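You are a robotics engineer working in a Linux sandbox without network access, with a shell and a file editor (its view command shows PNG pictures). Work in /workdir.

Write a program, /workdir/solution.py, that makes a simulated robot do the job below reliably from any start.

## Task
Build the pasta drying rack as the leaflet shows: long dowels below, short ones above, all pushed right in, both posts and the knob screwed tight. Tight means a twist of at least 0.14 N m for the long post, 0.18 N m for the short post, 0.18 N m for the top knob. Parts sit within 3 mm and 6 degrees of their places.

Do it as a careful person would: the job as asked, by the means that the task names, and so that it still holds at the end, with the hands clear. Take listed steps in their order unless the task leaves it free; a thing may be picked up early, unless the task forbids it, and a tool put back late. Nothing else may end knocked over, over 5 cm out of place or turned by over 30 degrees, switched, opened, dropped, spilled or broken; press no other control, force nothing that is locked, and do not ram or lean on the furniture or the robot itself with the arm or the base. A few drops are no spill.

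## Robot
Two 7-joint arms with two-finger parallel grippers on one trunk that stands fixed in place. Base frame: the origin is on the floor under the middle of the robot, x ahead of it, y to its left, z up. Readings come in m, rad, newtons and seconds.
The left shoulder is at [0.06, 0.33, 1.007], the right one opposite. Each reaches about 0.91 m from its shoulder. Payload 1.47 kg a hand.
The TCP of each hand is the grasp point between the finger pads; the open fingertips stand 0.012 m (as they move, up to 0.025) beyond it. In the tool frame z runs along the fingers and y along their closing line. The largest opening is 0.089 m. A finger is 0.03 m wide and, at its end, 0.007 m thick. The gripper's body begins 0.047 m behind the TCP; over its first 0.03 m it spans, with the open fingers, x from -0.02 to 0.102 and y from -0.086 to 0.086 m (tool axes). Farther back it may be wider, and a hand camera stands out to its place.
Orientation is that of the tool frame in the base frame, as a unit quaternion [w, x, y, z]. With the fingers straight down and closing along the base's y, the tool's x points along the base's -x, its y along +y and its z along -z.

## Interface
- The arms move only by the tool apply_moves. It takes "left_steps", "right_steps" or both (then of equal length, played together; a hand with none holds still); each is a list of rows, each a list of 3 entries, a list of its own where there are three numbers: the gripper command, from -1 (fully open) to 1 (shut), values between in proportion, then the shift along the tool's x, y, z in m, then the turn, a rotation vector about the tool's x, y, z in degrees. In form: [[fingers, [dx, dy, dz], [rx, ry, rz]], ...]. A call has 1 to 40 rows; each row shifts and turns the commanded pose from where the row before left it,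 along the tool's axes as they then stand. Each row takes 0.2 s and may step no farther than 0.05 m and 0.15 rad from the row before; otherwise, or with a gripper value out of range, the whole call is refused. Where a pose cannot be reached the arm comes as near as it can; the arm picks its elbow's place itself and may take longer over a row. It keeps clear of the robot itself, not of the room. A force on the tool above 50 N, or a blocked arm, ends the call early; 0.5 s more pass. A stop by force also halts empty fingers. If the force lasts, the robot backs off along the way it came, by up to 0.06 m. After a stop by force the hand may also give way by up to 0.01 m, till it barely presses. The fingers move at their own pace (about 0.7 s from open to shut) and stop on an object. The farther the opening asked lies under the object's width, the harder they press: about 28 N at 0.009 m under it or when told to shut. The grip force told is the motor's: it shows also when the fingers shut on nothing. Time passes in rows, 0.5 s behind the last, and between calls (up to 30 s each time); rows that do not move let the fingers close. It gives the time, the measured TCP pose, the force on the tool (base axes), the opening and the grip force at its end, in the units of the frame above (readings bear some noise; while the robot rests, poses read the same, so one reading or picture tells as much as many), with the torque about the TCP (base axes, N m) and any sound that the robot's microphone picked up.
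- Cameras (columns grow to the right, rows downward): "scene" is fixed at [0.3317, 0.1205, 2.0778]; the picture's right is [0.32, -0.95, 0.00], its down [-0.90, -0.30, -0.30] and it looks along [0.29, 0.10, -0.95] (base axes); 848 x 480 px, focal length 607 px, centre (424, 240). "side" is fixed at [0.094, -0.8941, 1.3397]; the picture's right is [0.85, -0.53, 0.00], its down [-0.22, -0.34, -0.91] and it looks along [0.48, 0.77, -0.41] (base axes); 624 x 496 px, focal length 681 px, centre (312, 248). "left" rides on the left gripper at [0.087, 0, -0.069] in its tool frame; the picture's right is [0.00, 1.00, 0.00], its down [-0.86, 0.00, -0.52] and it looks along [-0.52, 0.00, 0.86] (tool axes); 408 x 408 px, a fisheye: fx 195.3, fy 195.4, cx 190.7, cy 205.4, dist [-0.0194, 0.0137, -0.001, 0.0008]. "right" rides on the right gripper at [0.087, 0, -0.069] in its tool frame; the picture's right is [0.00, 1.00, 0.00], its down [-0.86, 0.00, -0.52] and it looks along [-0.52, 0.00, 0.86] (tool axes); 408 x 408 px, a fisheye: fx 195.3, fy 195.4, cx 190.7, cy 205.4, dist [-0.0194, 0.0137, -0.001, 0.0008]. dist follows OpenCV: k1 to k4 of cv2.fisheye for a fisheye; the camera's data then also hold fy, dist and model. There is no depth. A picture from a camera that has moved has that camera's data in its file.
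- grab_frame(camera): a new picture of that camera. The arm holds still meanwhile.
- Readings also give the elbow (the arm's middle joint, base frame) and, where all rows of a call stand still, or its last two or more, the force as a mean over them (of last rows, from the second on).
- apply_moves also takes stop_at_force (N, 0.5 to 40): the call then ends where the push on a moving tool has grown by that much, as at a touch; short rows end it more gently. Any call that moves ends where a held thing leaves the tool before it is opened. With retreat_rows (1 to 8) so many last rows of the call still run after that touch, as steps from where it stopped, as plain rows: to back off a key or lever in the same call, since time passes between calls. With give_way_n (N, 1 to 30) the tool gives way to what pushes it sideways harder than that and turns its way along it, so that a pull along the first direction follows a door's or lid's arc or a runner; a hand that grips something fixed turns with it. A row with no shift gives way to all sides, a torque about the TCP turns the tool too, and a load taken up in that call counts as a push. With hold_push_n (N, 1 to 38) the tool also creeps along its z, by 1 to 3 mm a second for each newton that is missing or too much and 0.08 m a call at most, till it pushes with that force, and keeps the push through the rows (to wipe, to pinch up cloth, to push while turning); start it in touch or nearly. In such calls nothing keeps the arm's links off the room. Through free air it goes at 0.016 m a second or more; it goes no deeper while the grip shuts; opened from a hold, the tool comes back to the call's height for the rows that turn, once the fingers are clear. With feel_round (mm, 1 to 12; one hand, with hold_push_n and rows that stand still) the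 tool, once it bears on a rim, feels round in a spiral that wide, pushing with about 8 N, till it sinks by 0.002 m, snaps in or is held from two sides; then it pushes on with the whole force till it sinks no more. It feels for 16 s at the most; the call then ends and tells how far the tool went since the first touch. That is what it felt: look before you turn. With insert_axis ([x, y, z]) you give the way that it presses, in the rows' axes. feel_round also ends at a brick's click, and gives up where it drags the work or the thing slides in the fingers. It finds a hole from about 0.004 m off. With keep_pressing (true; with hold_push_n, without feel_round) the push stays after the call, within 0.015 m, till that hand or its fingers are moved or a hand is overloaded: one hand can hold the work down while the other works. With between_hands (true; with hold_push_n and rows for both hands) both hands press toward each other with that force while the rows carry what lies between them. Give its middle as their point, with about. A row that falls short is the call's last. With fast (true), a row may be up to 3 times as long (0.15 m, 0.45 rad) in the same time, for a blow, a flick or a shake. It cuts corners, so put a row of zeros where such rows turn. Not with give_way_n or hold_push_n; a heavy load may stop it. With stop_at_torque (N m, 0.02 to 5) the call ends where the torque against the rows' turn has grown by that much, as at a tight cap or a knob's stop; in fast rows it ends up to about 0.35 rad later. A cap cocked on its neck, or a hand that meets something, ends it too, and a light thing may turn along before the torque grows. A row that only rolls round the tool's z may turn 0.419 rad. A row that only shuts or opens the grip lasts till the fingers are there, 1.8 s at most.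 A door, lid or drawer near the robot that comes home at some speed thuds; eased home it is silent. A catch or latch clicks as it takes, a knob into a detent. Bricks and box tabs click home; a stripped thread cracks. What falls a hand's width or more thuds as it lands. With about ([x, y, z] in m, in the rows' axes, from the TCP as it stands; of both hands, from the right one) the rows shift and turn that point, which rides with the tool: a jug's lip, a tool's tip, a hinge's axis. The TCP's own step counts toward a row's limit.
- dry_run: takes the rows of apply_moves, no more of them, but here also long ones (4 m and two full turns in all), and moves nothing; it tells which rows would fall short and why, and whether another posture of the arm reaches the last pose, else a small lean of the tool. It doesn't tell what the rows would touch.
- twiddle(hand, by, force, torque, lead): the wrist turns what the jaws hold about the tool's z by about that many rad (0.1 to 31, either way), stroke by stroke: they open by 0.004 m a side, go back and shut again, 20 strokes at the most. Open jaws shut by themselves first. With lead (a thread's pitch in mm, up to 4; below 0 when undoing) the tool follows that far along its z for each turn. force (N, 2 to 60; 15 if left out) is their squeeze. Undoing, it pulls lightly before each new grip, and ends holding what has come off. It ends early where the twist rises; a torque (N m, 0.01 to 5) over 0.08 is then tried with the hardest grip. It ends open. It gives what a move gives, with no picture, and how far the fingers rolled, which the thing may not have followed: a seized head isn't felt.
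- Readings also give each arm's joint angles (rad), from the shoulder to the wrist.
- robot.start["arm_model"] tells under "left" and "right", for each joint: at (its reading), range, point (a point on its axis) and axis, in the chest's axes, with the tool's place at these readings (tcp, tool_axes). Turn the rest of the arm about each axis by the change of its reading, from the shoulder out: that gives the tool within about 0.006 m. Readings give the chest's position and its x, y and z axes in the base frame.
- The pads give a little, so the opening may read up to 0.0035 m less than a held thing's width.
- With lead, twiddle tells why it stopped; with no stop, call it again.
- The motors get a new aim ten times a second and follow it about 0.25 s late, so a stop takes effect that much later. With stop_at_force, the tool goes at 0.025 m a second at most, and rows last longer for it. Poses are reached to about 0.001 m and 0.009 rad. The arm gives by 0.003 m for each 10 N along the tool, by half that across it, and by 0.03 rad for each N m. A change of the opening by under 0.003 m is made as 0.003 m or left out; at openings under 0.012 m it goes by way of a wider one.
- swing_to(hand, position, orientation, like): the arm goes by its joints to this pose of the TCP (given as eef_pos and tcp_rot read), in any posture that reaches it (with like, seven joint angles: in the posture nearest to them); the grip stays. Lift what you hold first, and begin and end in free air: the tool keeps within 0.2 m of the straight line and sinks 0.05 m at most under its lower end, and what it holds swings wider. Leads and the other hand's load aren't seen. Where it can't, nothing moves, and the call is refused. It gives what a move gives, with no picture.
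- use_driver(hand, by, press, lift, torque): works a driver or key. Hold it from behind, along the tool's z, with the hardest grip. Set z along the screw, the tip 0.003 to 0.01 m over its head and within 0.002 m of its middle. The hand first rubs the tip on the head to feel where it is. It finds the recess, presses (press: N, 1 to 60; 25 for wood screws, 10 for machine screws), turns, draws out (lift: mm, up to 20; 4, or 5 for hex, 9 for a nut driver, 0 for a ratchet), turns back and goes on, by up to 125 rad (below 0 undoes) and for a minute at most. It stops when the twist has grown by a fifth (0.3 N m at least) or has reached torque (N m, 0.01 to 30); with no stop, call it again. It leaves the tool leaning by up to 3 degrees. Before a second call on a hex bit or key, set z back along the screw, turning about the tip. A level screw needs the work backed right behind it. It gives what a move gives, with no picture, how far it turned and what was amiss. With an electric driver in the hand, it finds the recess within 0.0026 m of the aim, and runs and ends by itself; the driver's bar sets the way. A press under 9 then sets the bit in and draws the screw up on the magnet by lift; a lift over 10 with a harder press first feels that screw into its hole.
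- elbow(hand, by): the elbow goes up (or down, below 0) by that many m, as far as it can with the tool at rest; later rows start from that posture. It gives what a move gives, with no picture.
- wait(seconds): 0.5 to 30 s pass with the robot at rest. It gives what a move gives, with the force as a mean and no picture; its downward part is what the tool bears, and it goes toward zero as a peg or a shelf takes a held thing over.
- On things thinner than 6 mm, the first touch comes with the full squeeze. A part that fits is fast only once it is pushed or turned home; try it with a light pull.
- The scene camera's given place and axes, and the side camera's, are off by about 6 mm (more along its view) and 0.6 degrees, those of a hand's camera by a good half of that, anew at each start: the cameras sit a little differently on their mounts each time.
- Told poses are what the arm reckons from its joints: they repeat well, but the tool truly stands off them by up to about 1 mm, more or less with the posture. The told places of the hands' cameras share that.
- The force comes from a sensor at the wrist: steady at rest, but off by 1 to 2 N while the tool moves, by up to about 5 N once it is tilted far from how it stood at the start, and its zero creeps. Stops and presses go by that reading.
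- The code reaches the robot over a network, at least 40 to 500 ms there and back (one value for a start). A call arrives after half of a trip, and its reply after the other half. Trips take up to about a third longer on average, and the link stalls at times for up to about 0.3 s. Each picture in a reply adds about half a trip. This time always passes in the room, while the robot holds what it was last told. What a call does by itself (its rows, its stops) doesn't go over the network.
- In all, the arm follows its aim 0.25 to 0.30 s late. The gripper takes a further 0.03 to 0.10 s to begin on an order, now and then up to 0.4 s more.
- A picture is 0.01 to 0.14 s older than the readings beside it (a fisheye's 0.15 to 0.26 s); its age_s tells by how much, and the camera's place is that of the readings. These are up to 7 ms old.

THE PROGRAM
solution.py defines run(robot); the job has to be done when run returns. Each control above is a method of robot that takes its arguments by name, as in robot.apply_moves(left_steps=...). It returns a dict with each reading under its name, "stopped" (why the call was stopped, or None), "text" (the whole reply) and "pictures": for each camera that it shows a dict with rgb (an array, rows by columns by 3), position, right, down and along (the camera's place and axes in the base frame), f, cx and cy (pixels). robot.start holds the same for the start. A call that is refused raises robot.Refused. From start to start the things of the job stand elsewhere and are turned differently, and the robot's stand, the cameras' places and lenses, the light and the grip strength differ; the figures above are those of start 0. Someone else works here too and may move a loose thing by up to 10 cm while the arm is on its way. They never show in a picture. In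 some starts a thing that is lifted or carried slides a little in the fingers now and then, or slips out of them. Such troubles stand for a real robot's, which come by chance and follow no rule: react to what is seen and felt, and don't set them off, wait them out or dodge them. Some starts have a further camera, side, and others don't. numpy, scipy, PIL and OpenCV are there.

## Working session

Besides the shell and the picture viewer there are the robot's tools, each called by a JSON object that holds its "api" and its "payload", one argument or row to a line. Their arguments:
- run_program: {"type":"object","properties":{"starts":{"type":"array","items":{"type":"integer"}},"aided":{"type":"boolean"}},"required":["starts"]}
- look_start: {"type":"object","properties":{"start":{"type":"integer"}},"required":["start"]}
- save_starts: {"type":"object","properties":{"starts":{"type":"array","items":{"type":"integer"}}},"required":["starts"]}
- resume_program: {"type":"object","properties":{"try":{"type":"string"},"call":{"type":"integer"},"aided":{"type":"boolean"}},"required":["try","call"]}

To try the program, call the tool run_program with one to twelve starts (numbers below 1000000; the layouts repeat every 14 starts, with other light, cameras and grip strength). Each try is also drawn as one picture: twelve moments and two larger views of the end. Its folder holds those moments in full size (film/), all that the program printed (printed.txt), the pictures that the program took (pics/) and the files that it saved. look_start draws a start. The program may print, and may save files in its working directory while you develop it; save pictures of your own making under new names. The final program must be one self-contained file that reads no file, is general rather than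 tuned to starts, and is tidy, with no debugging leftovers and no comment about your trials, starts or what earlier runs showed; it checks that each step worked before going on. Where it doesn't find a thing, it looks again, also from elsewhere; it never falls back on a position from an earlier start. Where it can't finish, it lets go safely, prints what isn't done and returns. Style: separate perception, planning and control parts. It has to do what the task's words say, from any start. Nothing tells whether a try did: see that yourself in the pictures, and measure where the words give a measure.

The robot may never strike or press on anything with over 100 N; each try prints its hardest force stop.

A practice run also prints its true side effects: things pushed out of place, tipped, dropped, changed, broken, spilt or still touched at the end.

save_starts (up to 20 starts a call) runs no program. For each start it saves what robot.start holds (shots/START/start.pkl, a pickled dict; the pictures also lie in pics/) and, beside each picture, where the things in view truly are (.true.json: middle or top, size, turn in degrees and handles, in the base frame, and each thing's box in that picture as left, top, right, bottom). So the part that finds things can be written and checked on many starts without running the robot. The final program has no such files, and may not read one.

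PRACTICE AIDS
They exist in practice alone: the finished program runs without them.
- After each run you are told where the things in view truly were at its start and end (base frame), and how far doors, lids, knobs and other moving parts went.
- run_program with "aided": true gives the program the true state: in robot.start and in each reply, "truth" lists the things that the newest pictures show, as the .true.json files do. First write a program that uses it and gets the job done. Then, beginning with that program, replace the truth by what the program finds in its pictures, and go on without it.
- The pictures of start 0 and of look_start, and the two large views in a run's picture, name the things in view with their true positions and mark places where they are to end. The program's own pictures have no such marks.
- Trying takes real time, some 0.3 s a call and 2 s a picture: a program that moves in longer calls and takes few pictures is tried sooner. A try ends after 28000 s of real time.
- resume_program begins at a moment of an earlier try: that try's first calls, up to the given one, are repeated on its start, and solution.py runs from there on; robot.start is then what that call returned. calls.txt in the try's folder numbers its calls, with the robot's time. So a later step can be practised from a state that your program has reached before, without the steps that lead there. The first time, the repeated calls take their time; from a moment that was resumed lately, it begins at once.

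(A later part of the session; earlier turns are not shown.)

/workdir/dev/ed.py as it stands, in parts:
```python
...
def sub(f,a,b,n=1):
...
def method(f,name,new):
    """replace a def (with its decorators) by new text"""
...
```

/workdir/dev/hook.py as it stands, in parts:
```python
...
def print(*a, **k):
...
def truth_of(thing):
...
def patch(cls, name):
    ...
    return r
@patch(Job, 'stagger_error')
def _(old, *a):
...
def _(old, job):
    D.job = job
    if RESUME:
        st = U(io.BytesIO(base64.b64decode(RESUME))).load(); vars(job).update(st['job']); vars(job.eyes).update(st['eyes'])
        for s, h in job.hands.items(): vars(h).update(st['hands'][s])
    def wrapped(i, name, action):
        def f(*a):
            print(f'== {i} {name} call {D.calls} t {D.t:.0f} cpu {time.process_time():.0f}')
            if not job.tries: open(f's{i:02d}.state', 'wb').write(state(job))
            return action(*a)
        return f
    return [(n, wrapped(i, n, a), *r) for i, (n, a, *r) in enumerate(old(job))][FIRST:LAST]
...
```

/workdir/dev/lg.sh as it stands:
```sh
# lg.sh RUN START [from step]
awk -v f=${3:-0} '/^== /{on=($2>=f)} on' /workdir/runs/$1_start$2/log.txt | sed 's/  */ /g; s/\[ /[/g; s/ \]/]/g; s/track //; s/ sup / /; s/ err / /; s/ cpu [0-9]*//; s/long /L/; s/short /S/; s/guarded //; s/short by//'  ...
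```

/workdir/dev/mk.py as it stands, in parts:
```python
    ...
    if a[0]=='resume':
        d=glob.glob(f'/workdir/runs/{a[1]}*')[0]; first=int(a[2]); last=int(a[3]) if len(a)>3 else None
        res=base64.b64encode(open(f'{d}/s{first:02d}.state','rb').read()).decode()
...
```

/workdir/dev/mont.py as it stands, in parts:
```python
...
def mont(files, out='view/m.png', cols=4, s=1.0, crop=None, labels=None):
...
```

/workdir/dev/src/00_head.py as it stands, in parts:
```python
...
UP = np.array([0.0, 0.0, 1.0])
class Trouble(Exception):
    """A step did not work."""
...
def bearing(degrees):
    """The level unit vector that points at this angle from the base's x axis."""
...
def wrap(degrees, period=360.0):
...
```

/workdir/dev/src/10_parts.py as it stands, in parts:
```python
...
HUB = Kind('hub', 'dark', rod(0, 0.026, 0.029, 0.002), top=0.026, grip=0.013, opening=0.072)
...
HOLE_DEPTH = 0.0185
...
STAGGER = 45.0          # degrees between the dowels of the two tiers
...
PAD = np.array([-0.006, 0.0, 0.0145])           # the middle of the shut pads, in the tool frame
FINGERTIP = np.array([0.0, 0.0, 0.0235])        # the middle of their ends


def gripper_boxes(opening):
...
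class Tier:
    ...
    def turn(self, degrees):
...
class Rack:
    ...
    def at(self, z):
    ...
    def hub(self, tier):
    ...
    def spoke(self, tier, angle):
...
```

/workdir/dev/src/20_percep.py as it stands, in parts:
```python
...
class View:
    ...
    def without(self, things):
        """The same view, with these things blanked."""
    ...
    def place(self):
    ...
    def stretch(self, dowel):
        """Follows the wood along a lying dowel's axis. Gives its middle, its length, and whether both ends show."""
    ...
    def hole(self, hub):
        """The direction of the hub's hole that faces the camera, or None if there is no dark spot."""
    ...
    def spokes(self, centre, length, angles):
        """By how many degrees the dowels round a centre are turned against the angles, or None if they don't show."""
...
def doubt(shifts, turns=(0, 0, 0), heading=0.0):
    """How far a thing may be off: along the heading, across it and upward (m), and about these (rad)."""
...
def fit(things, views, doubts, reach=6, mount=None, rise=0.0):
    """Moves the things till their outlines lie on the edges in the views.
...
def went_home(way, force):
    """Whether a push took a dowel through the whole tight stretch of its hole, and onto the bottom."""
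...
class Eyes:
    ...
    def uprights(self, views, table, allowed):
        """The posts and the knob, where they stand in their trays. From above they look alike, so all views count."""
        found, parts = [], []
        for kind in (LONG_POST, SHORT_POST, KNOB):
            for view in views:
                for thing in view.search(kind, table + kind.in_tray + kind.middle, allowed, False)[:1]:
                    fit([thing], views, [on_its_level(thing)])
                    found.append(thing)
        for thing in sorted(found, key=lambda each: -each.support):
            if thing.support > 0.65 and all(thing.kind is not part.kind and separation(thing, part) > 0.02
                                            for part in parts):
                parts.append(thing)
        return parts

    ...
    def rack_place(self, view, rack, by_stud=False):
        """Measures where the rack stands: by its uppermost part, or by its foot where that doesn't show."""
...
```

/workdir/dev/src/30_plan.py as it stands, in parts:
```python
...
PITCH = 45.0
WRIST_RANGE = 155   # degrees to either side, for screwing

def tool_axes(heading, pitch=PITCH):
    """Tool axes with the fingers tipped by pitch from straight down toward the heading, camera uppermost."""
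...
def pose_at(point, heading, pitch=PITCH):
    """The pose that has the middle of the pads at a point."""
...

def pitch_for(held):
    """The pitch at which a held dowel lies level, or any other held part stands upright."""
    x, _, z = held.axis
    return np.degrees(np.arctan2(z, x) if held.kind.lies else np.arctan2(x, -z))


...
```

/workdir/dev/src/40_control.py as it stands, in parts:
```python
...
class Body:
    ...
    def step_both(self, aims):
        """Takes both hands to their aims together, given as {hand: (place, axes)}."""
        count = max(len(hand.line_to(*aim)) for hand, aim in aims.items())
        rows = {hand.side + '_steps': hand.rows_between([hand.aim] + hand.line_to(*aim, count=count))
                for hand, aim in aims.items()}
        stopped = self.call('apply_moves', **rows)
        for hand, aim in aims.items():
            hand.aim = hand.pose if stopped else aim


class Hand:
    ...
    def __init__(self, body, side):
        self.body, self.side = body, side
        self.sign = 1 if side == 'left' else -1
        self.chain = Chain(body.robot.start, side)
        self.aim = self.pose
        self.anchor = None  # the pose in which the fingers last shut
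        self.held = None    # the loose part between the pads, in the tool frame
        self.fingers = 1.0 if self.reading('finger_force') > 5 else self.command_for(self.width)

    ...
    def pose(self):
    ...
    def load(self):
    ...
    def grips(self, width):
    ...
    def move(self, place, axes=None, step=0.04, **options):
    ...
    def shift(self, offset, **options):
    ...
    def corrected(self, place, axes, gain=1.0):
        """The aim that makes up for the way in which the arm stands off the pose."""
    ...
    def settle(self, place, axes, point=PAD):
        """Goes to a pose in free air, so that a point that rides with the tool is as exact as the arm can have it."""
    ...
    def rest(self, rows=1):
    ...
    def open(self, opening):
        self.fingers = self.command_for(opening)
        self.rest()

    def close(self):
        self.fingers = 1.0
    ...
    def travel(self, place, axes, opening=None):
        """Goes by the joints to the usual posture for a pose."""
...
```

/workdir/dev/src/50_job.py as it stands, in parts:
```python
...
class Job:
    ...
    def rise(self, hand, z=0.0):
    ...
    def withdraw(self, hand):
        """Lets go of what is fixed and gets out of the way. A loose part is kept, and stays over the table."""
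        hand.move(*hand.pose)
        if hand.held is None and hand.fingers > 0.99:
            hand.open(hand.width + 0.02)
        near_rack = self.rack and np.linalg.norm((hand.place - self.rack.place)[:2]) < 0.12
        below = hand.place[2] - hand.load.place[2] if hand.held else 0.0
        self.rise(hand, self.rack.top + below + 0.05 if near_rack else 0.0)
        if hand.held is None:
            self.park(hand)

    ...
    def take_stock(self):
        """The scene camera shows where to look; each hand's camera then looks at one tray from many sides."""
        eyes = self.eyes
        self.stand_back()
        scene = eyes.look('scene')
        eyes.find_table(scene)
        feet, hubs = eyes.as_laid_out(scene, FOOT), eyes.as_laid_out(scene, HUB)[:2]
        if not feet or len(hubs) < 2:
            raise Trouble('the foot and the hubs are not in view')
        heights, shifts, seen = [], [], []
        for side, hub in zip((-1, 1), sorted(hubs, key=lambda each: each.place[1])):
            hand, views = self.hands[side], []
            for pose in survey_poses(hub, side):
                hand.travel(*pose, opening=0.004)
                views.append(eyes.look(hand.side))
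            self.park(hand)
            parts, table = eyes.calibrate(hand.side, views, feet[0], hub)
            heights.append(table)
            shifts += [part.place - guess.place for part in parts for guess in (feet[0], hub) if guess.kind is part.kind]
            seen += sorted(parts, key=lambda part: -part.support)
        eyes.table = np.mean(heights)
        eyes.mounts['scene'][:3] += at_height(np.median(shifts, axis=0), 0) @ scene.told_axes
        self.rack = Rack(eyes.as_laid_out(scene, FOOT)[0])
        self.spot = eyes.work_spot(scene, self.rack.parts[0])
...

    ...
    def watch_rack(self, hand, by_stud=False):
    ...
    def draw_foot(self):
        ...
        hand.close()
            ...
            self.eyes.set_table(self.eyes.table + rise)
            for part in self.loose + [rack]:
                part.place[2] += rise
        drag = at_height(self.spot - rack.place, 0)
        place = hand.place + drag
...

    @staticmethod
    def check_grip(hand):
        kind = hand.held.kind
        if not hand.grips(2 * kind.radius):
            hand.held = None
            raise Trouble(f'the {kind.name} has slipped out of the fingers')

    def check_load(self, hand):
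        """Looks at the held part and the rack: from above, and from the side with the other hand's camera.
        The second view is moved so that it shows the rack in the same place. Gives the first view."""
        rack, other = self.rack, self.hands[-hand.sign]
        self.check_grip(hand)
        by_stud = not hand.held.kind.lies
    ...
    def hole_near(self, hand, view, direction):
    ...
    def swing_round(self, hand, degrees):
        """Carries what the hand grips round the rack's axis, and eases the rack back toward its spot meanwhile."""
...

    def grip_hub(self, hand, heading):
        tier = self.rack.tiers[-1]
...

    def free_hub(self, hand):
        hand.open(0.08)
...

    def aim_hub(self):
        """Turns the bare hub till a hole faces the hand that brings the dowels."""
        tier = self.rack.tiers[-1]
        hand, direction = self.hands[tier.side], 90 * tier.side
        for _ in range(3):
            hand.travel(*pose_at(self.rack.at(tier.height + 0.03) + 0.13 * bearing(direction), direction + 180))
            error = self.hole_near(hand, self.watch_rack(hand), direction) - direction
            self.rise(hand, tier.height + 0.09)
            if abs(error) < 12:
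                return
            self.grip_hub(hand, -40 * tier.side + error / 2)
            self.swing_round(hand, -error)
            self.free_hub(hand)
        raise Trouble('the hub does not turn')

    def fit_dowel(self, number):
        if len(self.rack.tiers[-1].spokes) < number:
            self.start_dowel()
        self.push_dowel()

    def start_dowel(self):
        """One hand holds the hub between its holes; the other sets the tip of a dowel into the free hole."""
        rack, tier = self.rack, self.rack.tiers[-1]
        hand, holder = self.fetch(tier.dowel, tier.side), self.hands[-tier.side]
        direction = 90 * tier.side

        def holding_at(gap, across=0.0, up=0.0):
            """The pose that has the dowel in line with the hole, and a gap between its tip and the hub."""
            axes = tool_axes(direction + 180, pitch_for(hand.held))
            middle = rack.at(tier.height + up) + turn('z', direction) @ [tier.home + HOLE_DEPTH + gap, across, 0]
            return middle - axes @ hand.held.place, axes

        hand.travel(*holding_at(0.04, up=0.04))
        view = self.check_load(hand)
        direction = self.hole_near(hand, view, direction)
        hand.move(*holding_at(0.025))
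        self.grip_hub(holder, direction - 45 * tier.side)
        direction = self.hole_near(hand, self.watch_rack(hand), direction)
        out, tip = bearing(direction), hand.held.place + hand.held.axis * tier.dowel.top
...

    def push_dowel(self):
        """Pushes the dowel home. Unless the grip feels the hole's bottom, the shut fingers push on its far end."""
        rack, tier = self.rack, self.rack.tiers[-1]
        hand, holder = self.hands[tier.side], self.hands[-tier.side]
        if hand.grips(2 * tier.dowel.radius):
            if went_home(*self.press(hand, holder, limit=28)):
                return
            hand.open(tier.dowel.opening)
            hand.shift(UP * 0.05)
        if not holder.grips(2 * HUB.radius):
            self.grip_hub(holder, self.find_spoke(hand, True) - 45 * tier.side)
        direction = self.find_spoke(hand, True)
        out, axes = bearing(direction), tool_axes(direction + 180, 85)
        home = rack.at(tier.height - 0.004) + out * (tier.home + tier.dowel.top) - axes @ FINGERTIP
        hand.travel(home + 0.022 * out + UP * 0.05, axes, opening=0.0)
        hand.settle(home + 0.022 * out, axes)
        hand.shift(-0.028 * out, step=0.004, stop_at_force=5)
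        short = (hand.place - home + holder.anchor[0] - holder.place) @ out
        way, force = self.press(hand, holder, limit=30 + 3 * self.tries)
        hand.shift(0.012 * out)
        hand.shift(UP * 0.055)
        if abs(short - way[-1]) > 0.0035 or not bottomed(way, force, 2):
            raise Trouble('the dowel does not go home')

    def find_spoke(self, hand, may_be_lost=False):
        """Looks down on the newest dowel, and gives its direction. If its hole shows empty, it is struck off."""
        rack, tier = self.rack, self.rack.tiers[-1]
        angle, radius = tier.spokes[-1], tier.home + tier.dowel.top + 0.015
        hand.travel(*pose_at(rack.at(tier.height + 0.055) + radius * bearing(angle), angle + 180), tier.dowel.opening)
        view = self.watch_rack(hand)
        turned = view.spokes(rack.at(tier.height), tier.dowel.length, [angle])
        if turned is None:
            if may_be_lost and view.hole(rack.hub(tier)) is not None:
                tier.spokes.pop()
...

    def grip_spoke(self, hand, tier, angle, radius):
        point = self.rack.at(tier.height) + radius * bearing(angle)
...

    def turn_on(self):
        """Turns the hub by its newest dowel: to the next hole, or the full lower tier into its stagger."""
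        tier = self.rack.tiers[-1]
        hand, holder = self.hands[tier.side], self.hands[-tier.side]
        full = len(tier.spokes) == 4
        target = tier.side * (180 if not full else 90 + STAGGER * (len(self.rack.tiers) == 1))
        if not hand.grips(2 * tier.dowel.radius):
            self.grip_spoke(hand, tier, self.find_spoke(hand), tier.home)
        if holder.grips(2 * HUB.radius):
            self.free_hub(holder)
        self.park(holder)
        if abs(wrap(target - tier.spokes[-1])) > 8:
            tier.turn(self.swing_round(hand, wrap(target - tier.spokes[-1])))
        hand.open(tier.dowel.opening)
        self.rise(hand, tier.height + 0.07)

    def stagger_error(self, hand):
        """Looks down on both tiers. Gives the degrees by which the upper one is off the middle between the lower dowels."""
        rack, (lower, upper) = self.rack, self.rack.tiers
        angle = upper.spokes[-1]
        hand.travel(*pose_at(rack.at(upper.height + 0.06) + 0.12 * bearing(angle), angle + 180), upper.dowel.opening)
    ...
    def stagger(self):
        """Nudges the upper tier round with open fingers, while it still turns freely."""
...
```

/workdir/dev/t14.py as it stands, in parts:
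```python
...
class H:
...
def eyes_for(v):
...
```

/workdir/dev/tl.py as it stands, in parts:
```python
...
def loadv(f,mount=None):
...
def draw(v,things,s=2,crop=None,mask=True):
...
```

```bash
cd /workdir; cat > /tmp/e.py <<'E'
exec(open('/workdir/dev/ed.py').read())
sub('percep',"for thing in sorted(found, key=lambda each: -each.support):","for thing in sorted(found, key=lambda each: -each.support - each.kind.length):")
sub('percep','''From above they look alike, so all views count."""''','''From above they look alike, so all views count.
        A short post's outline nearly suits a long one too, so the longer part is favoured."""''')
sub('job','''            for part in self.loose + [rack]:
                part.place[2] += rise
''','''            rack.place[2] = self.eyes.table
            for part in self.loose:
                part.place[2] = self.eyes.table + part.kind.in_tray
''')
sub('job',"            seen += sorted(parts, key=lambda part: -part.support)\n","            seen += parts\n")
E
python /tmp/e.py; grep -h "press" runs/03[3-6]_start*/log.txt | cut -c1-230 | sed 's/ *press //' | head -50; sh dev/lg.sh 036 1 18 1500 | head -3;  sh dev/lg.sh 036 12 20 1500 | head -4
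```

```text
-0.1/4 -0.1/8 -0.2/11 -0.1/16 1.6/19 5.9/20 8.0/22 8.6/24 10.4/25 11.2/26 19.0/23 21.4/23
0.3/4 0.2/7 0.5/11 0.9/15 1.3/19 2.3/23 2.8/27 3.0/30 3.2/32
0.2/6 0.1/11 0.1/15 0.9/20 6.0/20 11.8/19 12.9/22 12.9/24 13.1/26 13.3/27 15.4/28
0.2/6 0.3/10 0.2/14 0.1/18 0.1/23 0.4/26 0.5/29
0.3/5 0.3/9 0.6/12 3.1/15 3.2/18 3.4/22 4.0/25 15.3/18 16.3/22 17.0/26 17.2/28 26.8/20
0.2/5 0.2/9 0.4/13 0.4/17 0.7/23 0.4/26 0.6/28 0.6/30
1.4/2 1.5/6 1.6/11 1.8/15 1.8/20 2.5/23 3.9/25 5.4/25 8.7/26 10.2/27 12.4/26 14.7/26 16.8/26 17.2/28
0.1/6 0.3/10 0.6/14 0.7/18 0.8/24 0.4/26 0.8/29
1.7/2 1.8/5 1.7/10 1.9/14 2.2/18 6.2/19 10.1/20 10.9/22 12.0/24 13.0/24 13.3/27 14.4/28
-0.2/10 -0.2/14 0.0/19 0.3/23 0.7/25 1.0/27 4.3/27 5.5/27 7.2/28 9.9/29
0.1/5 0.1/9 0.1/14 0.2/18 0.3/23 0.5/28 3.2/28 4.5/30 4.7/32
0.1/11 0.3/15 0.4/19 0.5/23 2.2/23 5.4/23 7.5/23 9.3/23 10.6/24 12.4/24 12.3/26 12.4/29
0.2/10 0.0/14 4.4/14 9.4/14 10.9/16 10.8/19 10.9/23
0.2/10 0.3/14 0.4/17 4.1/19 9.6/18 11.9/19 12.3/22 12.4/24
0.3/8 0.4/13 0.5/18 1.4/22 1.4/25 1.6/29
0.5/8 0.8/13 0.9/18 1.0/23 1.3/27 4.7/29 6.4/29 8.2/30 8.5/31
-0.0/7 0.4/11 0.6/17 0.7/22 0.7/27 0.8/31 1.0/35
0.0/7 0.3/12 0.4/17 0.5/21 0.9/26 1.2/31 0.5/35 7.7/33 7.6/36
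0.6/7 0.7/11 1.0/17 1.0/21 1.0/26 1.2/30 5.6/31 5.8/37 6.3/40
-0.3/8 0.4/13 1.0/18 6.0/20 12.3/18 13.5/20 13.5/23 13.7/25
0.2/7 -0.0/11 0.1/16 0.6/21 5.1/22 10.7/20 12.6/21 13.1/24 13.5/26
0.4/8 0.5/13 0.1/18 1.2/22 4.5/24 9.1/22 10.4/24 13.3/24 14.1/26 14.3/28 14.7/29
0.1/9 0.1/12 0.2/16 0.8/20 5.9/19 9.6/19 11.4/21 11.3/24
0.2/9 1.0/12 7.1/11 11.2/11 11.7/14 11.7/17 11.8/21 12.1/25
0.0/10 1.2/12 5.6/12 10.2/13 11.7/15 11.9/19 11.7/22 11.7/26
-0.1/10 0.1/14 1.0/17 6.6/18 10.4/17 12.1/19 12.0/23
0.1/6 0.1/10 1.3/14 7.5/14 11.9/13 12.7/17 13.0/20 13.0/23
0.1/5 0.2/10 1.0/14 1.9/18 10.1/16 13.5/17 13.4/20 17.3/22 22.1/22
0.5/6 0.6/12 0.8/17 1.0/22 1.1/26 1.3/30 1.6/32
0.5/5 0.4/9 0.8/14 0.9/19 1.0/24 1.2/29 1.4/33 2.9/35
0.6/5 0.5/9 0.8/15 1.1/21 1.1/27 1.1/33 6.0/34 5.5/1 5.7/7 6.2/13 5.8/20 5.9/27 6.2/35 5.9/38
0.2/4 0.5/9 0.9/14 0.5/18 0.7/23 1.0/29 1.0/33 7.3/32 7.5/37 23.7/33

== 18 push Sdowel 1 in call 646 t 823 | #69 Sdowel 1.00 [-0.6 -1.1 -0.] dyaw -0.1 slope 0.0; #70 Sdowel 1.00 [0.1 -1.1 -0.] dyaw 0.3 slope 0.0; rack #71 [598 139] [-0.3 -0.7]; rack #72 [598 139] [-0.9 -0.8]; load moved [0.3 -0.3 0.2] #72 Sdowel 0.91 [0.1 -0.5 -0.8] dyaw -0.3 slope -0.1; hole -93.6 0.4; rack #73 [598 139] [-0.8 -0.5]; rack #74 [598 138] [0. 1.]; hole -93.1 -0.1; r stop Sby [-0.3 -6.2 1.5] F [-0.4 -3.1 0.3]; press 0.3/8 0.4/13 0.5/18 1.4/22 1.4/25 1.6/29; rack #75 [598 141] [0.2 -0.1]; spokes 0.2 0.2; r stop Sby [-0.3 -17.2 -0.5] F [0.4 -3. -1.]; press 0.5/8 0.8/13 0.9/18 1.0/23 1.3/27 4.7/29 6.4/29 8.2/30 8.5/31;Could not push Sdowel 1 in: the dowel does not go home.;
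== 18 push Sdowel 1 in call 726 t 913 | rack #76 [597 140] [-0.2 -0.1]; spokes -8.0 -0.8; rack #77 [597 140] [-0.4 -0.2]; rack #78 [597 140] [-0.2 -0.1]; spokes 0.2 -0.6; r stop Sby [-1.4 -11. -1.] F [0.1 -3.5 -0.7]; press -0.0/7 0.4/11 0.6/17 0.7/22 0.7/27 0.8/31 1.0/35;Could not push Sdowel 1 in: the dowel does not go home.;

== 20 push Sdowel 2 in call 646 t 824 | #75 Sdowel 1.00 [0.1 2. -0.] dyaw 0.1 slope 0.0; #76 Sdowel 1.00 [-1.1 0.8 -0.] dyaw -0.1 slope 0.0; rack #77 [605 157] [-0.2 0.5]; rack #78 [605 157] [-0.7 -0.3]; load moved [0.1 0.6 -0.1] #78 Sdowel 0.91 [0.1 0.2 0.] dyaw 0.0 slope 0.0; hole -86.2 0.8; rack #79 [605 157] [-0.7 0.1]; rack #80 [605 157] [-0.4 0.5]; hole -85.5 1.5; r stop Sby [0.9 -5.4 0.1] F [-0.7 -0.5 0.2]; press 0.1/5 0.2/10 1.0/14 1.9/18 10.1/16 13.5/17 13.4/20 17.3/22 22.1/22; rack #81 [605 161] [-0.2 1.6]; spokes 0.2 1.7; r stop Sby [1. -6. -0.4] F [0.6 0.1 1.]; press 0.5/6 0.6/12 0.8/17 1.0/22 1.1/26 1.3/30 1.6/32;Could not push Sdowel 2 in: the dowel does not go home.;
== 20 push Sdowel 2 in call 724 t 912 | rack #82 [604 158] [0. 0.8]; spokes -13.0 1.7; rack #83 [604 158] [0.3 -0.2]; rack #84 [604 158] [-0.2 0.1]; spokes 0.2 2.0; r stop Sby [-0. -5.9 0.3] F [0.7 -1.1 0.7]; press 0.5/5 0.4/9 0.8/14 0.9/19 1.0/24 1.2/29 1.4/33 2.9/35;Could not push Sdowel 2 in: the dowel does not go home.;
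== 20 push Sdowel 2 in call 762 t 957 | rack #85 [605 158] [-0.4 0.3]; spokes -13.2 1.7; rack #86 [605 158] [-0.5 -0.4]; rack #87 [605 157] [-0.7 1.]; spokes 0.2 2.0; r stop Sby [-1.4 -6. -0.3] F [0.3 -1.4 0.9]; ! apply_moves 990.9 ['stops so far: 1', 'stopped in row 1 (left hand): the arm was blocked; the commanded pose is now the measured one']; ! apply_moves 991.7 ['stops so far: 1']; ! apply_moves 992.5 ['stops so far: 1']; ! apply_moves 993.3 ['stops so far: 1']; ! apply_moves 994.2 ['stops so far: 1']; ! apply_moves 995.1 ['stops so far: 1']; ! apply_moves 996.0 ['stops so far: 1']; ! apply_moves 996.8 ['stops so far: 1']; press 0.6/5 0.5/9 0.8/15 1.1/21 1.1/27 1.1/33 6.0/34 5.5/1 5.7/7 6.2/13 5.8/20 5.9/27 6.2/35 5.9/38; ! apply_moves 997.6 ['stops so far: 1']; ! apply_moves 998.8 ['stops so far: 1'];Could not push Sdowel 2 in: the dowel does not go home.; ! apply_moves 999.6 ['stops so far: 1']; ! apply_moves 1000.8 ['stops so far: 1']; ! apply_moves 1001.8 ['stops so far: 1']; ! swing_to 1003.5 ['stops so far: 1']; ! swing_to 1005.1 ['stops so far: 1']; ! apply_moves 1005.9 ['stops so far: 1']; ! apply_moves 1006.9 ['stops so far: 1']; ! apply_moves 1007.7 ['stops so far: 1']; ! swing_to 1009.8 ['stops so far: 1']; ! swing_to 1011.8 ['stops so far: 1'];
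```

```bash
cd /workdir; cat > /tmp/e.py <<'E'
exec(open('/workdir/dev/ed.py').read())
sub('percep','''    @staticmethod
    def measure_load(''','''    @staticmethod
    def stick_out(view, rack):
        """How far the newest dowel stands out beyond its place."""
        tier = rack.tiers[-1]
        dowel, view = rack.spoke(tier, tier.spokes[-1]), view.without([rack.hub(tier)])
        middle, length, _ = view.stretch(dowel)
        dowel.place = middle + dowel.axis * (length / 2 - dowel.kind.top - 0.002)
        fit([dowel], [view], [doubt((0.004, 0.003, 0.001), (0, 0.01, 0.03), tier.spokes[-1])], reach=4)
        return np.linalg.norm((dowel.place - rack.place)[:2]) - tier.home

    @staticmethod
    def measure_load(''')
E
python /tmp/e.py; cat > dev/t23.py <<'E'
exec(open('/workdir/dev/t16.py').read())
for r in sys.argv[1].split(','):
  for f in sorted(glob.glob(f'/workdir/runs/{r}_start*/v*.pkl')):
    d=pickle.load(open(f,'rb'))
    if d['by'][1] not in ('find_spoke','stagger_error'): continue
    try: v=loadv(f); rack=v.job['job']['rack']; rack.place
    except Exception: continue
    e=eyes_for(v); rack.place=e.rack_place(v,rack); tier=rack.tiers[-1]
    t=v.spokes(rack.at(tier.height),tier.dowel.length,tier.spokes[-1:])
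    if t is None: print(f,'none'); continue
    tier.turn(t); s=e.stick_out(v,rack)
    sp=rack.spoke(tier,tier.spokes[-1]); T=min((t for t in v.T if 'dowel' in t['name']),key=lambda t:np.linalg.norm(t['centre']-sp.place)); H=min((t for t in v.T if t['name']=='hub'),key=lambda t:np.linalg.norm(t['centre']-rack.at(tier.height)))
    true=np.linalg.norm((np.array(T['centre'])-H['centre'])[:2])-tier.home
    print(f[14:],tier.dowel.name[:5],'est %.1f true %.1f'%(s*1000,true*1000),'tilt',T['tilt'],'dz %.1f'%((T['centre'][2]-H['centre'][2])*1000))
E
python dev/t23.py 033,034,035,036
```

```text
033_start7/v007.pkl short est 3.1 true 2.0 tilt 88 dz 3.0Traceback (most recent call last):
  File "/workdir/dev/t23.py", line 8, in <module>
    e=eyes_for(v); rack.place=e.rack_place(v,rack); tier=rack.tiers[-1]
  File "<string>", line 9, in eyes_for
TypeError: 'dict' object is not callable
```

```bash
cd /workdir; sed -i 's/ H=min/ HB=min/; s/-H\[/-HB[/g' dev/t23.py; python dev/t23.py 033,034,035,036
```

```text
033_start7/v007.pkl short est 3.1 true 2.0 tilt 88 dz 3.0
033_start7/v008.pkl short est 3.0 true 3.2 tilt 88 dz 1.0
033_start7/v010.pkl short est 3.5 true 3.0 tilt 88 dz 2.0
033_start7/v011.pkl short est 1.4 true 1.0 tilt 89 dz 1.0
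033_start7/v012.pkl short est -35.5 true 1.0 tilt 90 dz 0.0
034_start7/v007.pkl short est 1.3 true 1.1 tilt 89 dz 1.0
034_start7/v008.pkl short est 0.3 true 1.0 tilt 89 dz 1.0
034_start7/v015.pkl short est 1.2 true 1.1 tilt 93 dz -3.0
034_start7/v016.pkl short est 1.7 true 1.1 tilt 93 dz -2.0
034_start7/v023.pkl short est 1.3 true 1.1 tilt 90 dz 1.0
034_start7/v024.pkl short est -1.9 true 1.1 tilt 89 dz 1.0
036_start1/v035.pkl long  est 3.4 true 3.4 tilt 90 dz 0.0
036_start1/v036.pkl long  est -1.3 true 0.5 tilt 90 dz 0.0
036_start1/v075.pkl short est 12.3 true 13.1 tilt 93 dz -3.0
036_start1/v076.pkl short est -0.5 true 5.5 tilt 92 dz -2.0
036_start1/v078.pkl short est 4.7 true 5.3 tilt 93 dz -2.0
036_start1/v079.pkl short est 4.5 true 4.2 tilt 93 dz -3.0
036_start1/v081.pkl short est 4.9 true 5.2 tilt 93 dz -2.0
036_start1/v082.pkl short est 4.1 true 4.6 tilt 93 dz -3.0
036_start1/v084.pkl short est 4.5 true 4.4 tilt 93 dz -3.0
036_start1/v085.pkl short est 6.4 true 4.2 tilt 93 dz -3.0
036_start1/v105.pkl short est 0.4 true 0.1 tilt 90 dz 0.0
036_start1/v106.pkl short est 0.7 true 0.2 tilt 90 dz 0.0
036_start12/v081.pkl short est -0.1 true 0.3 tilt 90 dz 1.0
036_start12/v082.pkl short est -21.7 true 0.6 tilt 90 dz 1.0
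036_start12/v084.pkl short est -1.0 true 0.6 tilt 89 dz 1.0
036_start12/v085.pkl short est -17.8 true 0.7 tilt 91 dz 0.0
036_start12/v087.pkl short est -0.5 true -0.2 tilt 91 dz 0.0
036_start12/v088.pkl short est -14.4 true -0.1 tilt 92 dz -2.0
036_start12/v090.pkl short est -0.2 true 0.9 tilt 92 dz -1.0
```

```bash
cd /workdir; cat > /tmp/t.py <<'E'
exec(open('/workdir/dev/t16.py').read())
ims=[];L=[]
for r,s,n in ((36,1,75),(36,1,76),(36,1,78),(36,1,85),(36,1,36),(36,12,82),(34,7,15),(33,7,7)):
    v=V(r,s,n); rack=v.job['job']['rack']; tier=rack.tiers[-1]
    print(r,s,n,[(t['name'][:7],t['tilt'],np.round(t['centre'],4).tolist()) for t in v.T if t['centre'][2]>tier.height-0.03 or 'foot' in t['name']])
    ims.append(draw(v,[],1)); L.append(f'{r}/{s}/{n}')
mont(ims,cols=4,labels=L)
E
python /tmp/t.py
```

```text
36 1 75 [('drying ', 0, [0.597, 0.139, 0.757]), ('hub', 0, [0.598, 0.141, 0.969]), ('short d', 93, [0.594, 0.06, 0.966]), ('short p', 0, [0.598, 0.14, 0.943])]
36 1 76 [('drying ', 0, [0.597, 0.14, 0.757]), ('hub', 0, [0.597, 0.14, 0.968]), ('short d', 92, [0.582, 0.068, 0.966]), ('short p', 0, [0.597, 0.14, 0.943])]
36 1 78 [('drying ', 0, [0.597, 0.14, 0.757]), ('hub', 0, [0.597, 0.14, 0.968]), ('short d', 93, [0.583, 0.068, 0.966]), ('short p', 0, [0.597, 0.14, 0.943])]
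36 1 85 [('drying ', 2, [0.596, 0.146, 0.759]), ('hub', 0, [0.592, 0.151, 0.97]), ('short d', 93, [0.586, 0.079, 0.967]), ('short p', 2, [0.593, 0.151, 0.945])]
36 1 36 [('drying ', 0, [0.597, 0.138, 0.757]), ('hub', 0, [0.597, 0.137, 0.881]), ('long do', 90, [0.588, 0.225, 0.881])]
36 12 82 [('drying ', 0, [0.604, 0.158, 0.757]), ('hub', 0, [0.604, 0.158, 0.968]), ('short d', 89, [0.538, 0.171, 0.969]), ('short d', 90, [0.595, 0.09, 0.969]), ('short p', 0, [0.604, 0.158, 0.943])]
34 7 15 [('drying ', 0, [0.606, 0.009, 0.757]), ('hub', 0, [0.606, 0.01, 0.969]), ('short d', 90, [0.538, 0.013, 0.969]), ('short d', 93, [0.603, -0.058, 0.966]), ('short p', 0, [0.606, 0.009, 0.943])]
33 7 7 [('drying ', 0, [0.606, 0.008, 0.757]), ('hub', 1, [0.606, 0.009, 0.968]), ('short d', 88, [0.605, -0.06, 0.971]), ('short p', 0, [0.606, 0.009, 0.943])]
```

View /workdir/view/m.png

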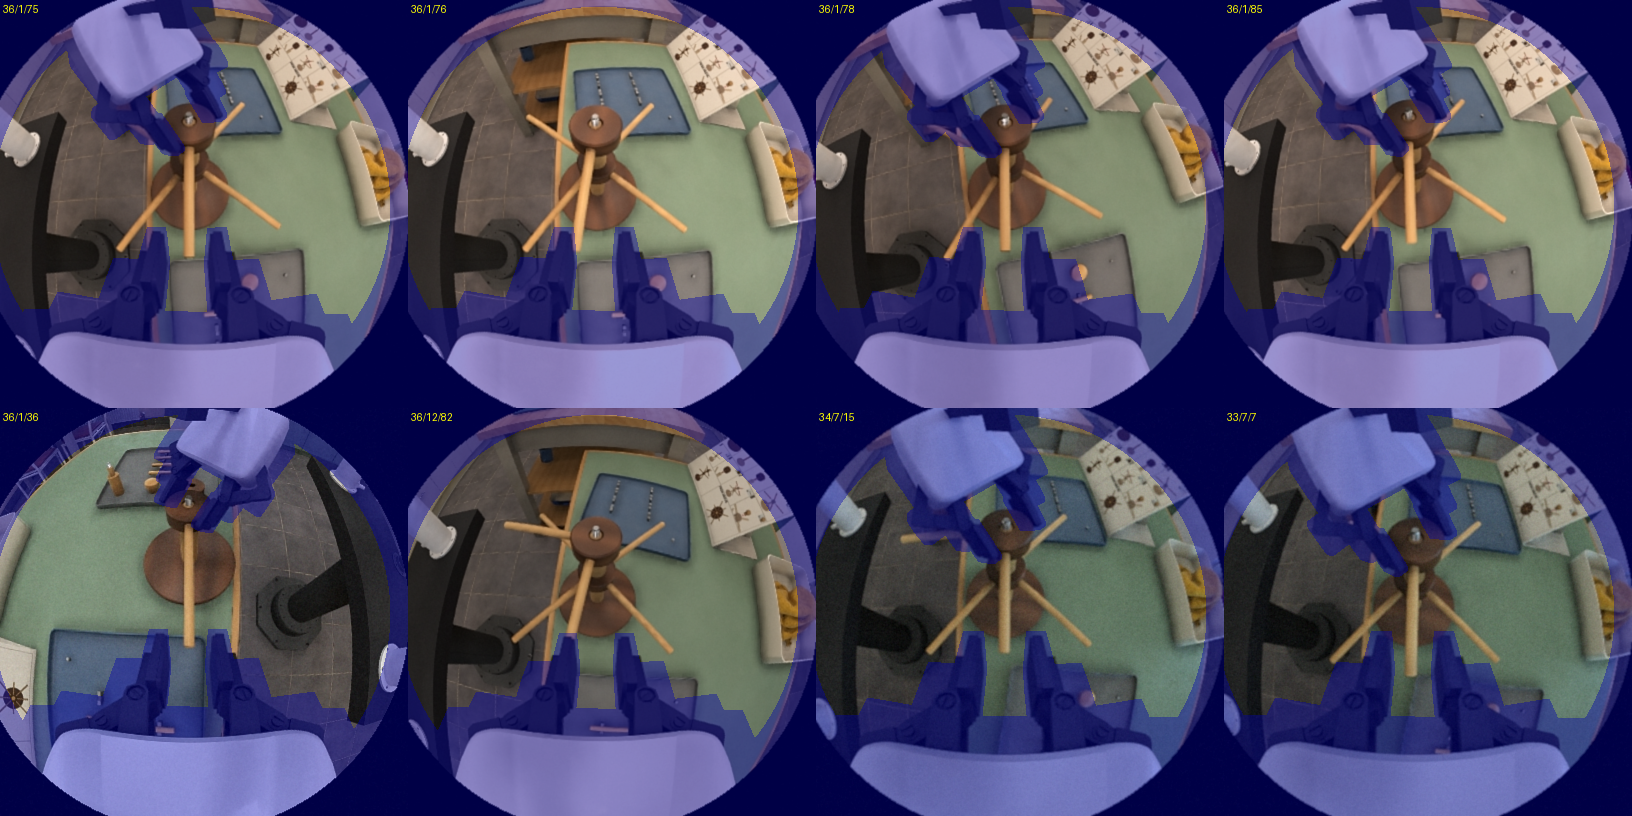

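```bash
cd /workdir; cat > /tmp/e.py <<'E'
exec(open('/workdir/dev/ed.py').read())
sub('parts',"FINGERTIP = np.array([0.0, 0.0, 0.0235])        # the middle of their ends\n",
"FINGERTIP = np.array([0.0, 0.0, 0.0235])        # the middle of their ends\nFINGER_EDGE = np.array([0.015, 0.0, 0.025])     # the edge of their ends that leads when they are pitched\n")
sub('plan',"def pitch_for(held):",'''def backing_pose(centre, direction, gap):
    """The pose that has a gap between a hub and the forked fingertips, opposite the hole with this direction."""
    axes = tool_axes(direction)
    depth = np.sqrt(HUB.radius ** 2 - (FORK / 2) ** 2)
    return centre - (depth + gap) * bearing(direction) - axes @ FINGER_EDGE, axes


def pitch_for(held):''')
sub('plan',"WRIST_RANGE = 155 ","FORK = 0.024        # the opening of the fingers that back a hub, astride the dowel on that side\nWRIST_RANGE = 155 ")
sub('control',"        self.anchor = None  # the pose in which the fingers last shut\n","        self.anchor = None  # the pose in which the hand backs a hub\n")
sub('control',"        self.rest()\n        self.anchor = self.pose\n","        self.rest()\n")
sub('control','''given as {hand: (place, axes)}."""''','''given as {hand: (place, axes)}. Tells why they were stopped."""''')
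sub('control',"            hand.aim = hand.pose if stopped else aim\n","            hand.aim = hand.pose if stopped else aim\n        return stopped\n")
sub('job','''        below = hand.place[2] - hand.load.place[2] if hand.held else 0.0
''','''        if hand.anchor:
            hand.shift(-0.015 * hand.aim[1][:, 2])
            hand.anchor = None
        below = hand.place[2] - hand.load.place[2] if hand.held else 0.0
''')
method('job','grip_hub','')
method('job','free_hub','')
method('job','aim_hub','''
    def aim_hub(self):
        """Turns the bare hub till a hole faces the hand that brings the dowels."""
        rack, tier = self.rack, self.rack.tiers[-1]
        hand, direction = self.hands[tier.side], 90 * tier.side
        for _ in range(3):
            hand.travel(*pose_at(rack.at(tier.height + 0.03) + 0.13 * bearing(direction), direction + 180))
            error = self.hole_near(hand, self.watch_rack(hand), direction) - direction
            self.rise(hand, tier.height + 0.09)
            if abs(error) < 12:
                return
            heading = -40 * tier.side + error / 2
            hand.travel(*pose_at(rack.at(tier.height + 0.075), heading), opening=0.08)
            self.watch_rack(hand)
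            hand.move(*pose_at(rack.at(tier.height + 0.03), heading))
            hand.settle(*pose_at(rack.at(tier.height), heading))
            hand.close()
            if not hand.grips(2 * HUB.radius):
                raise Trouble('the fingers have missed the hub')
            self.swing_round(hand, -error)
            hand.open(0.08)
            hand.shift(UP * 0.075)
        raise Trouble('the hub does not turn')

    def back_hub(self, holder, direction):
        """Sets the forked fingertips against the hub, opposite a hole, to take the push on a dowel."""
        rack, height = self.rack, self.rack.tiers[-1].height
        holder.travel(*backing_pose(rack.at(height + 0.075), direction, 0.01), opening=FORK)
        self.watch_rack(holder)
        holder.move(*backing_pose(rack.at(height + 0.03), direction, 0.008))
        holder.settle(*backing_pose(rack.at(height), direction, 0.006), FINGER_EDGE)
        holder.settle(*backing_pose(rack.at(height), direction, -0.0005), FINGER_EDGE)
        holder.anchor = holder.pose
''')
sub('job','''"""One hand holds the hub between its holes; the other''','''"""One hand backs the hub; the other''')
sub('job',"        self.grip_hub(holder, direction - 45 * tier.side)\n","        self.back_hub(holder, direction)\n")
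method('job','press','''
    def press(self, hand, holder, limit, lift=0.0):
        """Both hands close in on the hub in short steps, so that it stays in its place. The pushing hand rises by
        lift as it begins. Gives the way that it has gone toward the other, and its force, after each step."""
        out, (anchor, anchor_axes), axes = bearing(self.rack.tiers[-1].spokes[-1]), holder.anchor, hand.pose[1]
        begin, way, force = hand.place + anchor - holder.place, [0.0], [0.0]
        while force[-1] < limit and way[-1] < HOLE_DEPTH and len(way) < 28 and not went_home(way, force):
            step = 0.004 if force[-1] < limit - 6 else 0.002
            ahead = begin - out * (way[-1] + step) + UP * lift * min(len(way) / 2, 1)
            if self.body.step_both({hand: hand.corrected(ahead, axes),
                                    holder: holder.corrected(anchor + out * step, anchor_axes)}):
                break
            way.append((begin - hand.place + holder.place - anchor) @ out)
            force.append(hand.force @ out)
        self.body.step_both({hand: (hand.place + anchor - holder.place, axes), holder: holder.anchor})
        return way, force
''')
method('job','push_dowel','''
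    def push_dowel(self):
        """Pushes the dowel home. Unless the grip feels the hole's bottom, the shut fingers push on its far end."""
        tier = self.rack.tiers[-1]
        hand, holder = self.hands[tier.side], self.hands[-tier.side]
        felt_home = False
        if hand.grips(2 * tier.dowel.radius):
            felt_home = went_home(*self.press(hand, holder, limit=27))
            hand.open(tier.dowel.opening)
            hand.shift(UP * 0.05)
        short = self.find_spoke(hand)
        if holder.anchor is None:
            self.back_hub(holder, tier.spokes[-1])
            short = self.find_spoke(hand)
        if short > 0.002 or not felt_home:
            self.push_end(hand, holder, short)
            if self.find_spoke(hand) > 0.002 + 0.0005 * self.tries:
                raise Trouble('the dowel does not go home')
        self.withdraw(holder)

    def push_end(self, hand, holder, short):
        """A dowel that is not home hangs a little, so the fingers lift its end as they begin to push."""
        tier = self.rack.tiers[-1]
        out, axes = bearing(tier.spokes[-1]), tool_axes(tier.spokes[-1] + 180, 85)
        end = self.rack.at(tier.height - 0.004) + out * (tier.home + tier.dowel.top + short) - axes @ FINGERTIP
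        hand.travel(end + 0.01 * out + UP * 0.05, axes, opening=0.0)
        hand.settle(end + 0.01 * out, axes)
        if hand.shift(-0.025 * out, step=0.004, stop_at_force=5) is None:
            raise Trouble('the fingers have missed the end of the dowel')
        self.press(hand, holder, limit=36 + 2 * self.tries, lift=0.04 * tier.dowel.length * (1, 1.6, 0.4, 1)[self.tries])
        hand.shift(0.012 * out)
        hand.shift(UP * 0.055)
''')
method('job','find_spoke','''
    def find_spoke(self, hand):
        """Looks down on the newest dowel. Notes its direction, and tells how far it stands out beyond its place."""
        rack, tier = self.rack, self.rack.tiers[-1]
        for _ in range(2):
            angle = tier.spokes[-1]
            over_end = rack.at(tier.height + 0.055) + (tier.home + tier.dowel.top) * bearing(angle)
            hand.travel(*pose_at(over_end, angle + 180), opening=0.08)
            view = self.watch_rack(hand)
            turned = view.spokes(rack.at(tier.height), tier.dowel.length, [angle])
            if turned is None:
                if view.hole(rack.hub(tier)) is not None:
                    tier.spokes.pop()
                raise Trouble('the dowel does not show in the hub')
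            tier.turn(turned)
            if abs(turned) < 6:
                break
        return self.eyes.stick_out(view, rack)
''')
method('job','grip_spoke','')
method('job','turn_on','''
    def turn_on(self):
        """Turns the hub by its newest dowel: to the next hole, or the full lower tier into its stagger."""
        rack, tier = self.rack, self.rack.tiers[-1]
        hand = self.hands[tier.side]
        target = tier.side * (180 if len(tier.spokes) < 4 else 90 + STAGGER * (len(rack.tiers) == 1))
        if self.tries:
            self.find_spoke(hand)
        angle = tier.spokes[-1]
        if abs(wrap(target - angle)) > 8:
            point = rack.spoke(tier, angle).place
            hand.travel(*pose_at(point + UP * 0.045, angle + 180), opening=tier.dowel.opening)
            hand.settle(*pose_at(point, angle + 180))
            hand.close()
            if not hand.grips(2 * tier.dowel.radius):
                raise Trouble('the fingers have missed the dowel')
            tier.turn(self.swing_round(hand, wrap(target - angle)))
            hand.open(tier.dowel.opening)
        self.rise(hand, tier.height + 0.07)
''')
sub('hook',"@patch(Job, 'stagger_error')",'''@patch(Eyes, 'stick_out')
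def _(old, view, rack):
    r = old(view, rack); tier = rack.tiers[-1]; p, t = truth_of(rack.spoke(tier, tier.spokes[-1])); h = truth_of(rack.hub(tier))[0]
    print('    OUT %.1f' % (r * 1000), *([] if p is None or h is None else ['true %.1f tilt %d' % ((np.linalg.norm((p - h)[:2]) - tier.home) * 1000, t['tilt'])])); return r
@patch(Job, 'stagger_error')''')
E
python /tmp/e.py; python dev/mk.py resume 036_start1 18 24
```

```text
/workdir/runs/036_start12 call 589
```

```bash
cd /workdir; sed -i "s#d=glob.glob(f'/workdir/runs/{a\[1\]}\*')\[0\]#d=f'/workdir/runs/{a[1]}'#" dev/mk.py; sed -i "s/for s, h in job.hands.items(): vars(h).update(st\['hands'\]\[s\])/for s, h in job.hands.items(): vars(h).update(st['hands'][s], anchor=None)/" dev/hook.py; python dev/mk.py resume 036_start1 18 26
```

```text
/workdir/runs/036_start1 call 646
```

{"api": "resume_program", "payload": {
  "try": "036_start1",
  "call": 646,
  "aided": true
}}

```text
start 1: the program ran to its end; ended at 1270 s after 390 calls; force stops 0; side effects: none; picture: runs/040_start1/film.png
truly, at the start (base frame, m): drying rack foot middle [0.702, 0.139, 0.757], turned -87.0 degrees; hub middle [0.617, 0.328, 0.758], turned -86.0 degrees; long dowel middle [0.672, 0.397, 0.761], turned -86.0 degrees; long dowel middle [0.669, 0.437, 0.761], turned -86.0 degrees; long dowel middle [0.667, 0.477, 0.761], turned -86.0 degrees; long dowel middle [0.664, 0.517, 0.761], turned -86.0 degrees; hub middle [0.61, -0.055, 0.758], turned -90.0 degrees; short dowel middle [0.67, -0.12, 0.761], turned -90.0 degrees; short dowel middle [0.67, -0.16, 0.761], turned -90.0 degrees; short dowel middle [0.67, -0.2, 0.761], turned -90.0 degrees; short dowel middle [0.67, -0.24, 0.761], turned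 -90.0 degrees; long post middle [0.801, 0.346, 0.816], turned -86.0 degrees; short post middle [0.795, -0.06, 0.795], turned -90.0 degrees; top knob middle [0.705, -0.06, 0.763], turned -90.0 degrees
truly, at the end (base frame, m): drying rack foot middle [0.598, 0.141, 0.757], turned -86.0 degrees; hub middle [0.598, 0.141, 0.88], turned 137.0 degrees; long dowel middle [0.658, 0.205, 0.879], turned 137.0 degrees; long dowel middle [0.662, 0.081, 0.88], turned 47.0 degrees; long dowel middle [0.537, 0.076, 0.879], turned -43.0 degrees; long dowel middle [0.534, 0.202, 0.88], turned -134.0 degrees; hub middle [0.597, 0.141, 0.968], turned 0.0 degrees; short dowel middle [0.598, 0.073, 0.966], turned 1.0 degrees; short dowel middle [0.665, 0.141, 0.969], turned 90.0 degrees; short dowel middle [0.599, 0.209, 0.969], turned 178.0 degrees; short dowel middle [0.529, 0.142, 0.969], turned -92.0 degrees; long post middle [0.598, 0.141, 0.834], turned -125.0 degrees; short post middle [0.598, 0.141, 0.943], turned -83.0 degrees; top knob middle [0.705, -0.061, 0.763], turned -90.0 degrees; grey rack tray middle [0.695, -0.147, 0.749], turned -90.0 degrees
truly, parts that move: white pizza box left side turns from 90 (shut) to 0 (open) degrees: 0 at the start, 0 to 0 on the way, 0 at the end; white pizza box left front ear turns from 90 (shut) to 0 (open) degrees: -0 at the start, -0 to -0 on the way, -0 at the end; white pizza box left back ear turns from 90 (shut) to 0 (open) degrees: 0 at the start, 0 to 0 on the way, 0 at the end
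Could not push short dowel 1 in: the dowel does not go home.
Could not push short dowel 4 in: the short dowel is out of reach.
The rack is built.
calls 1035 t 1270.4
```

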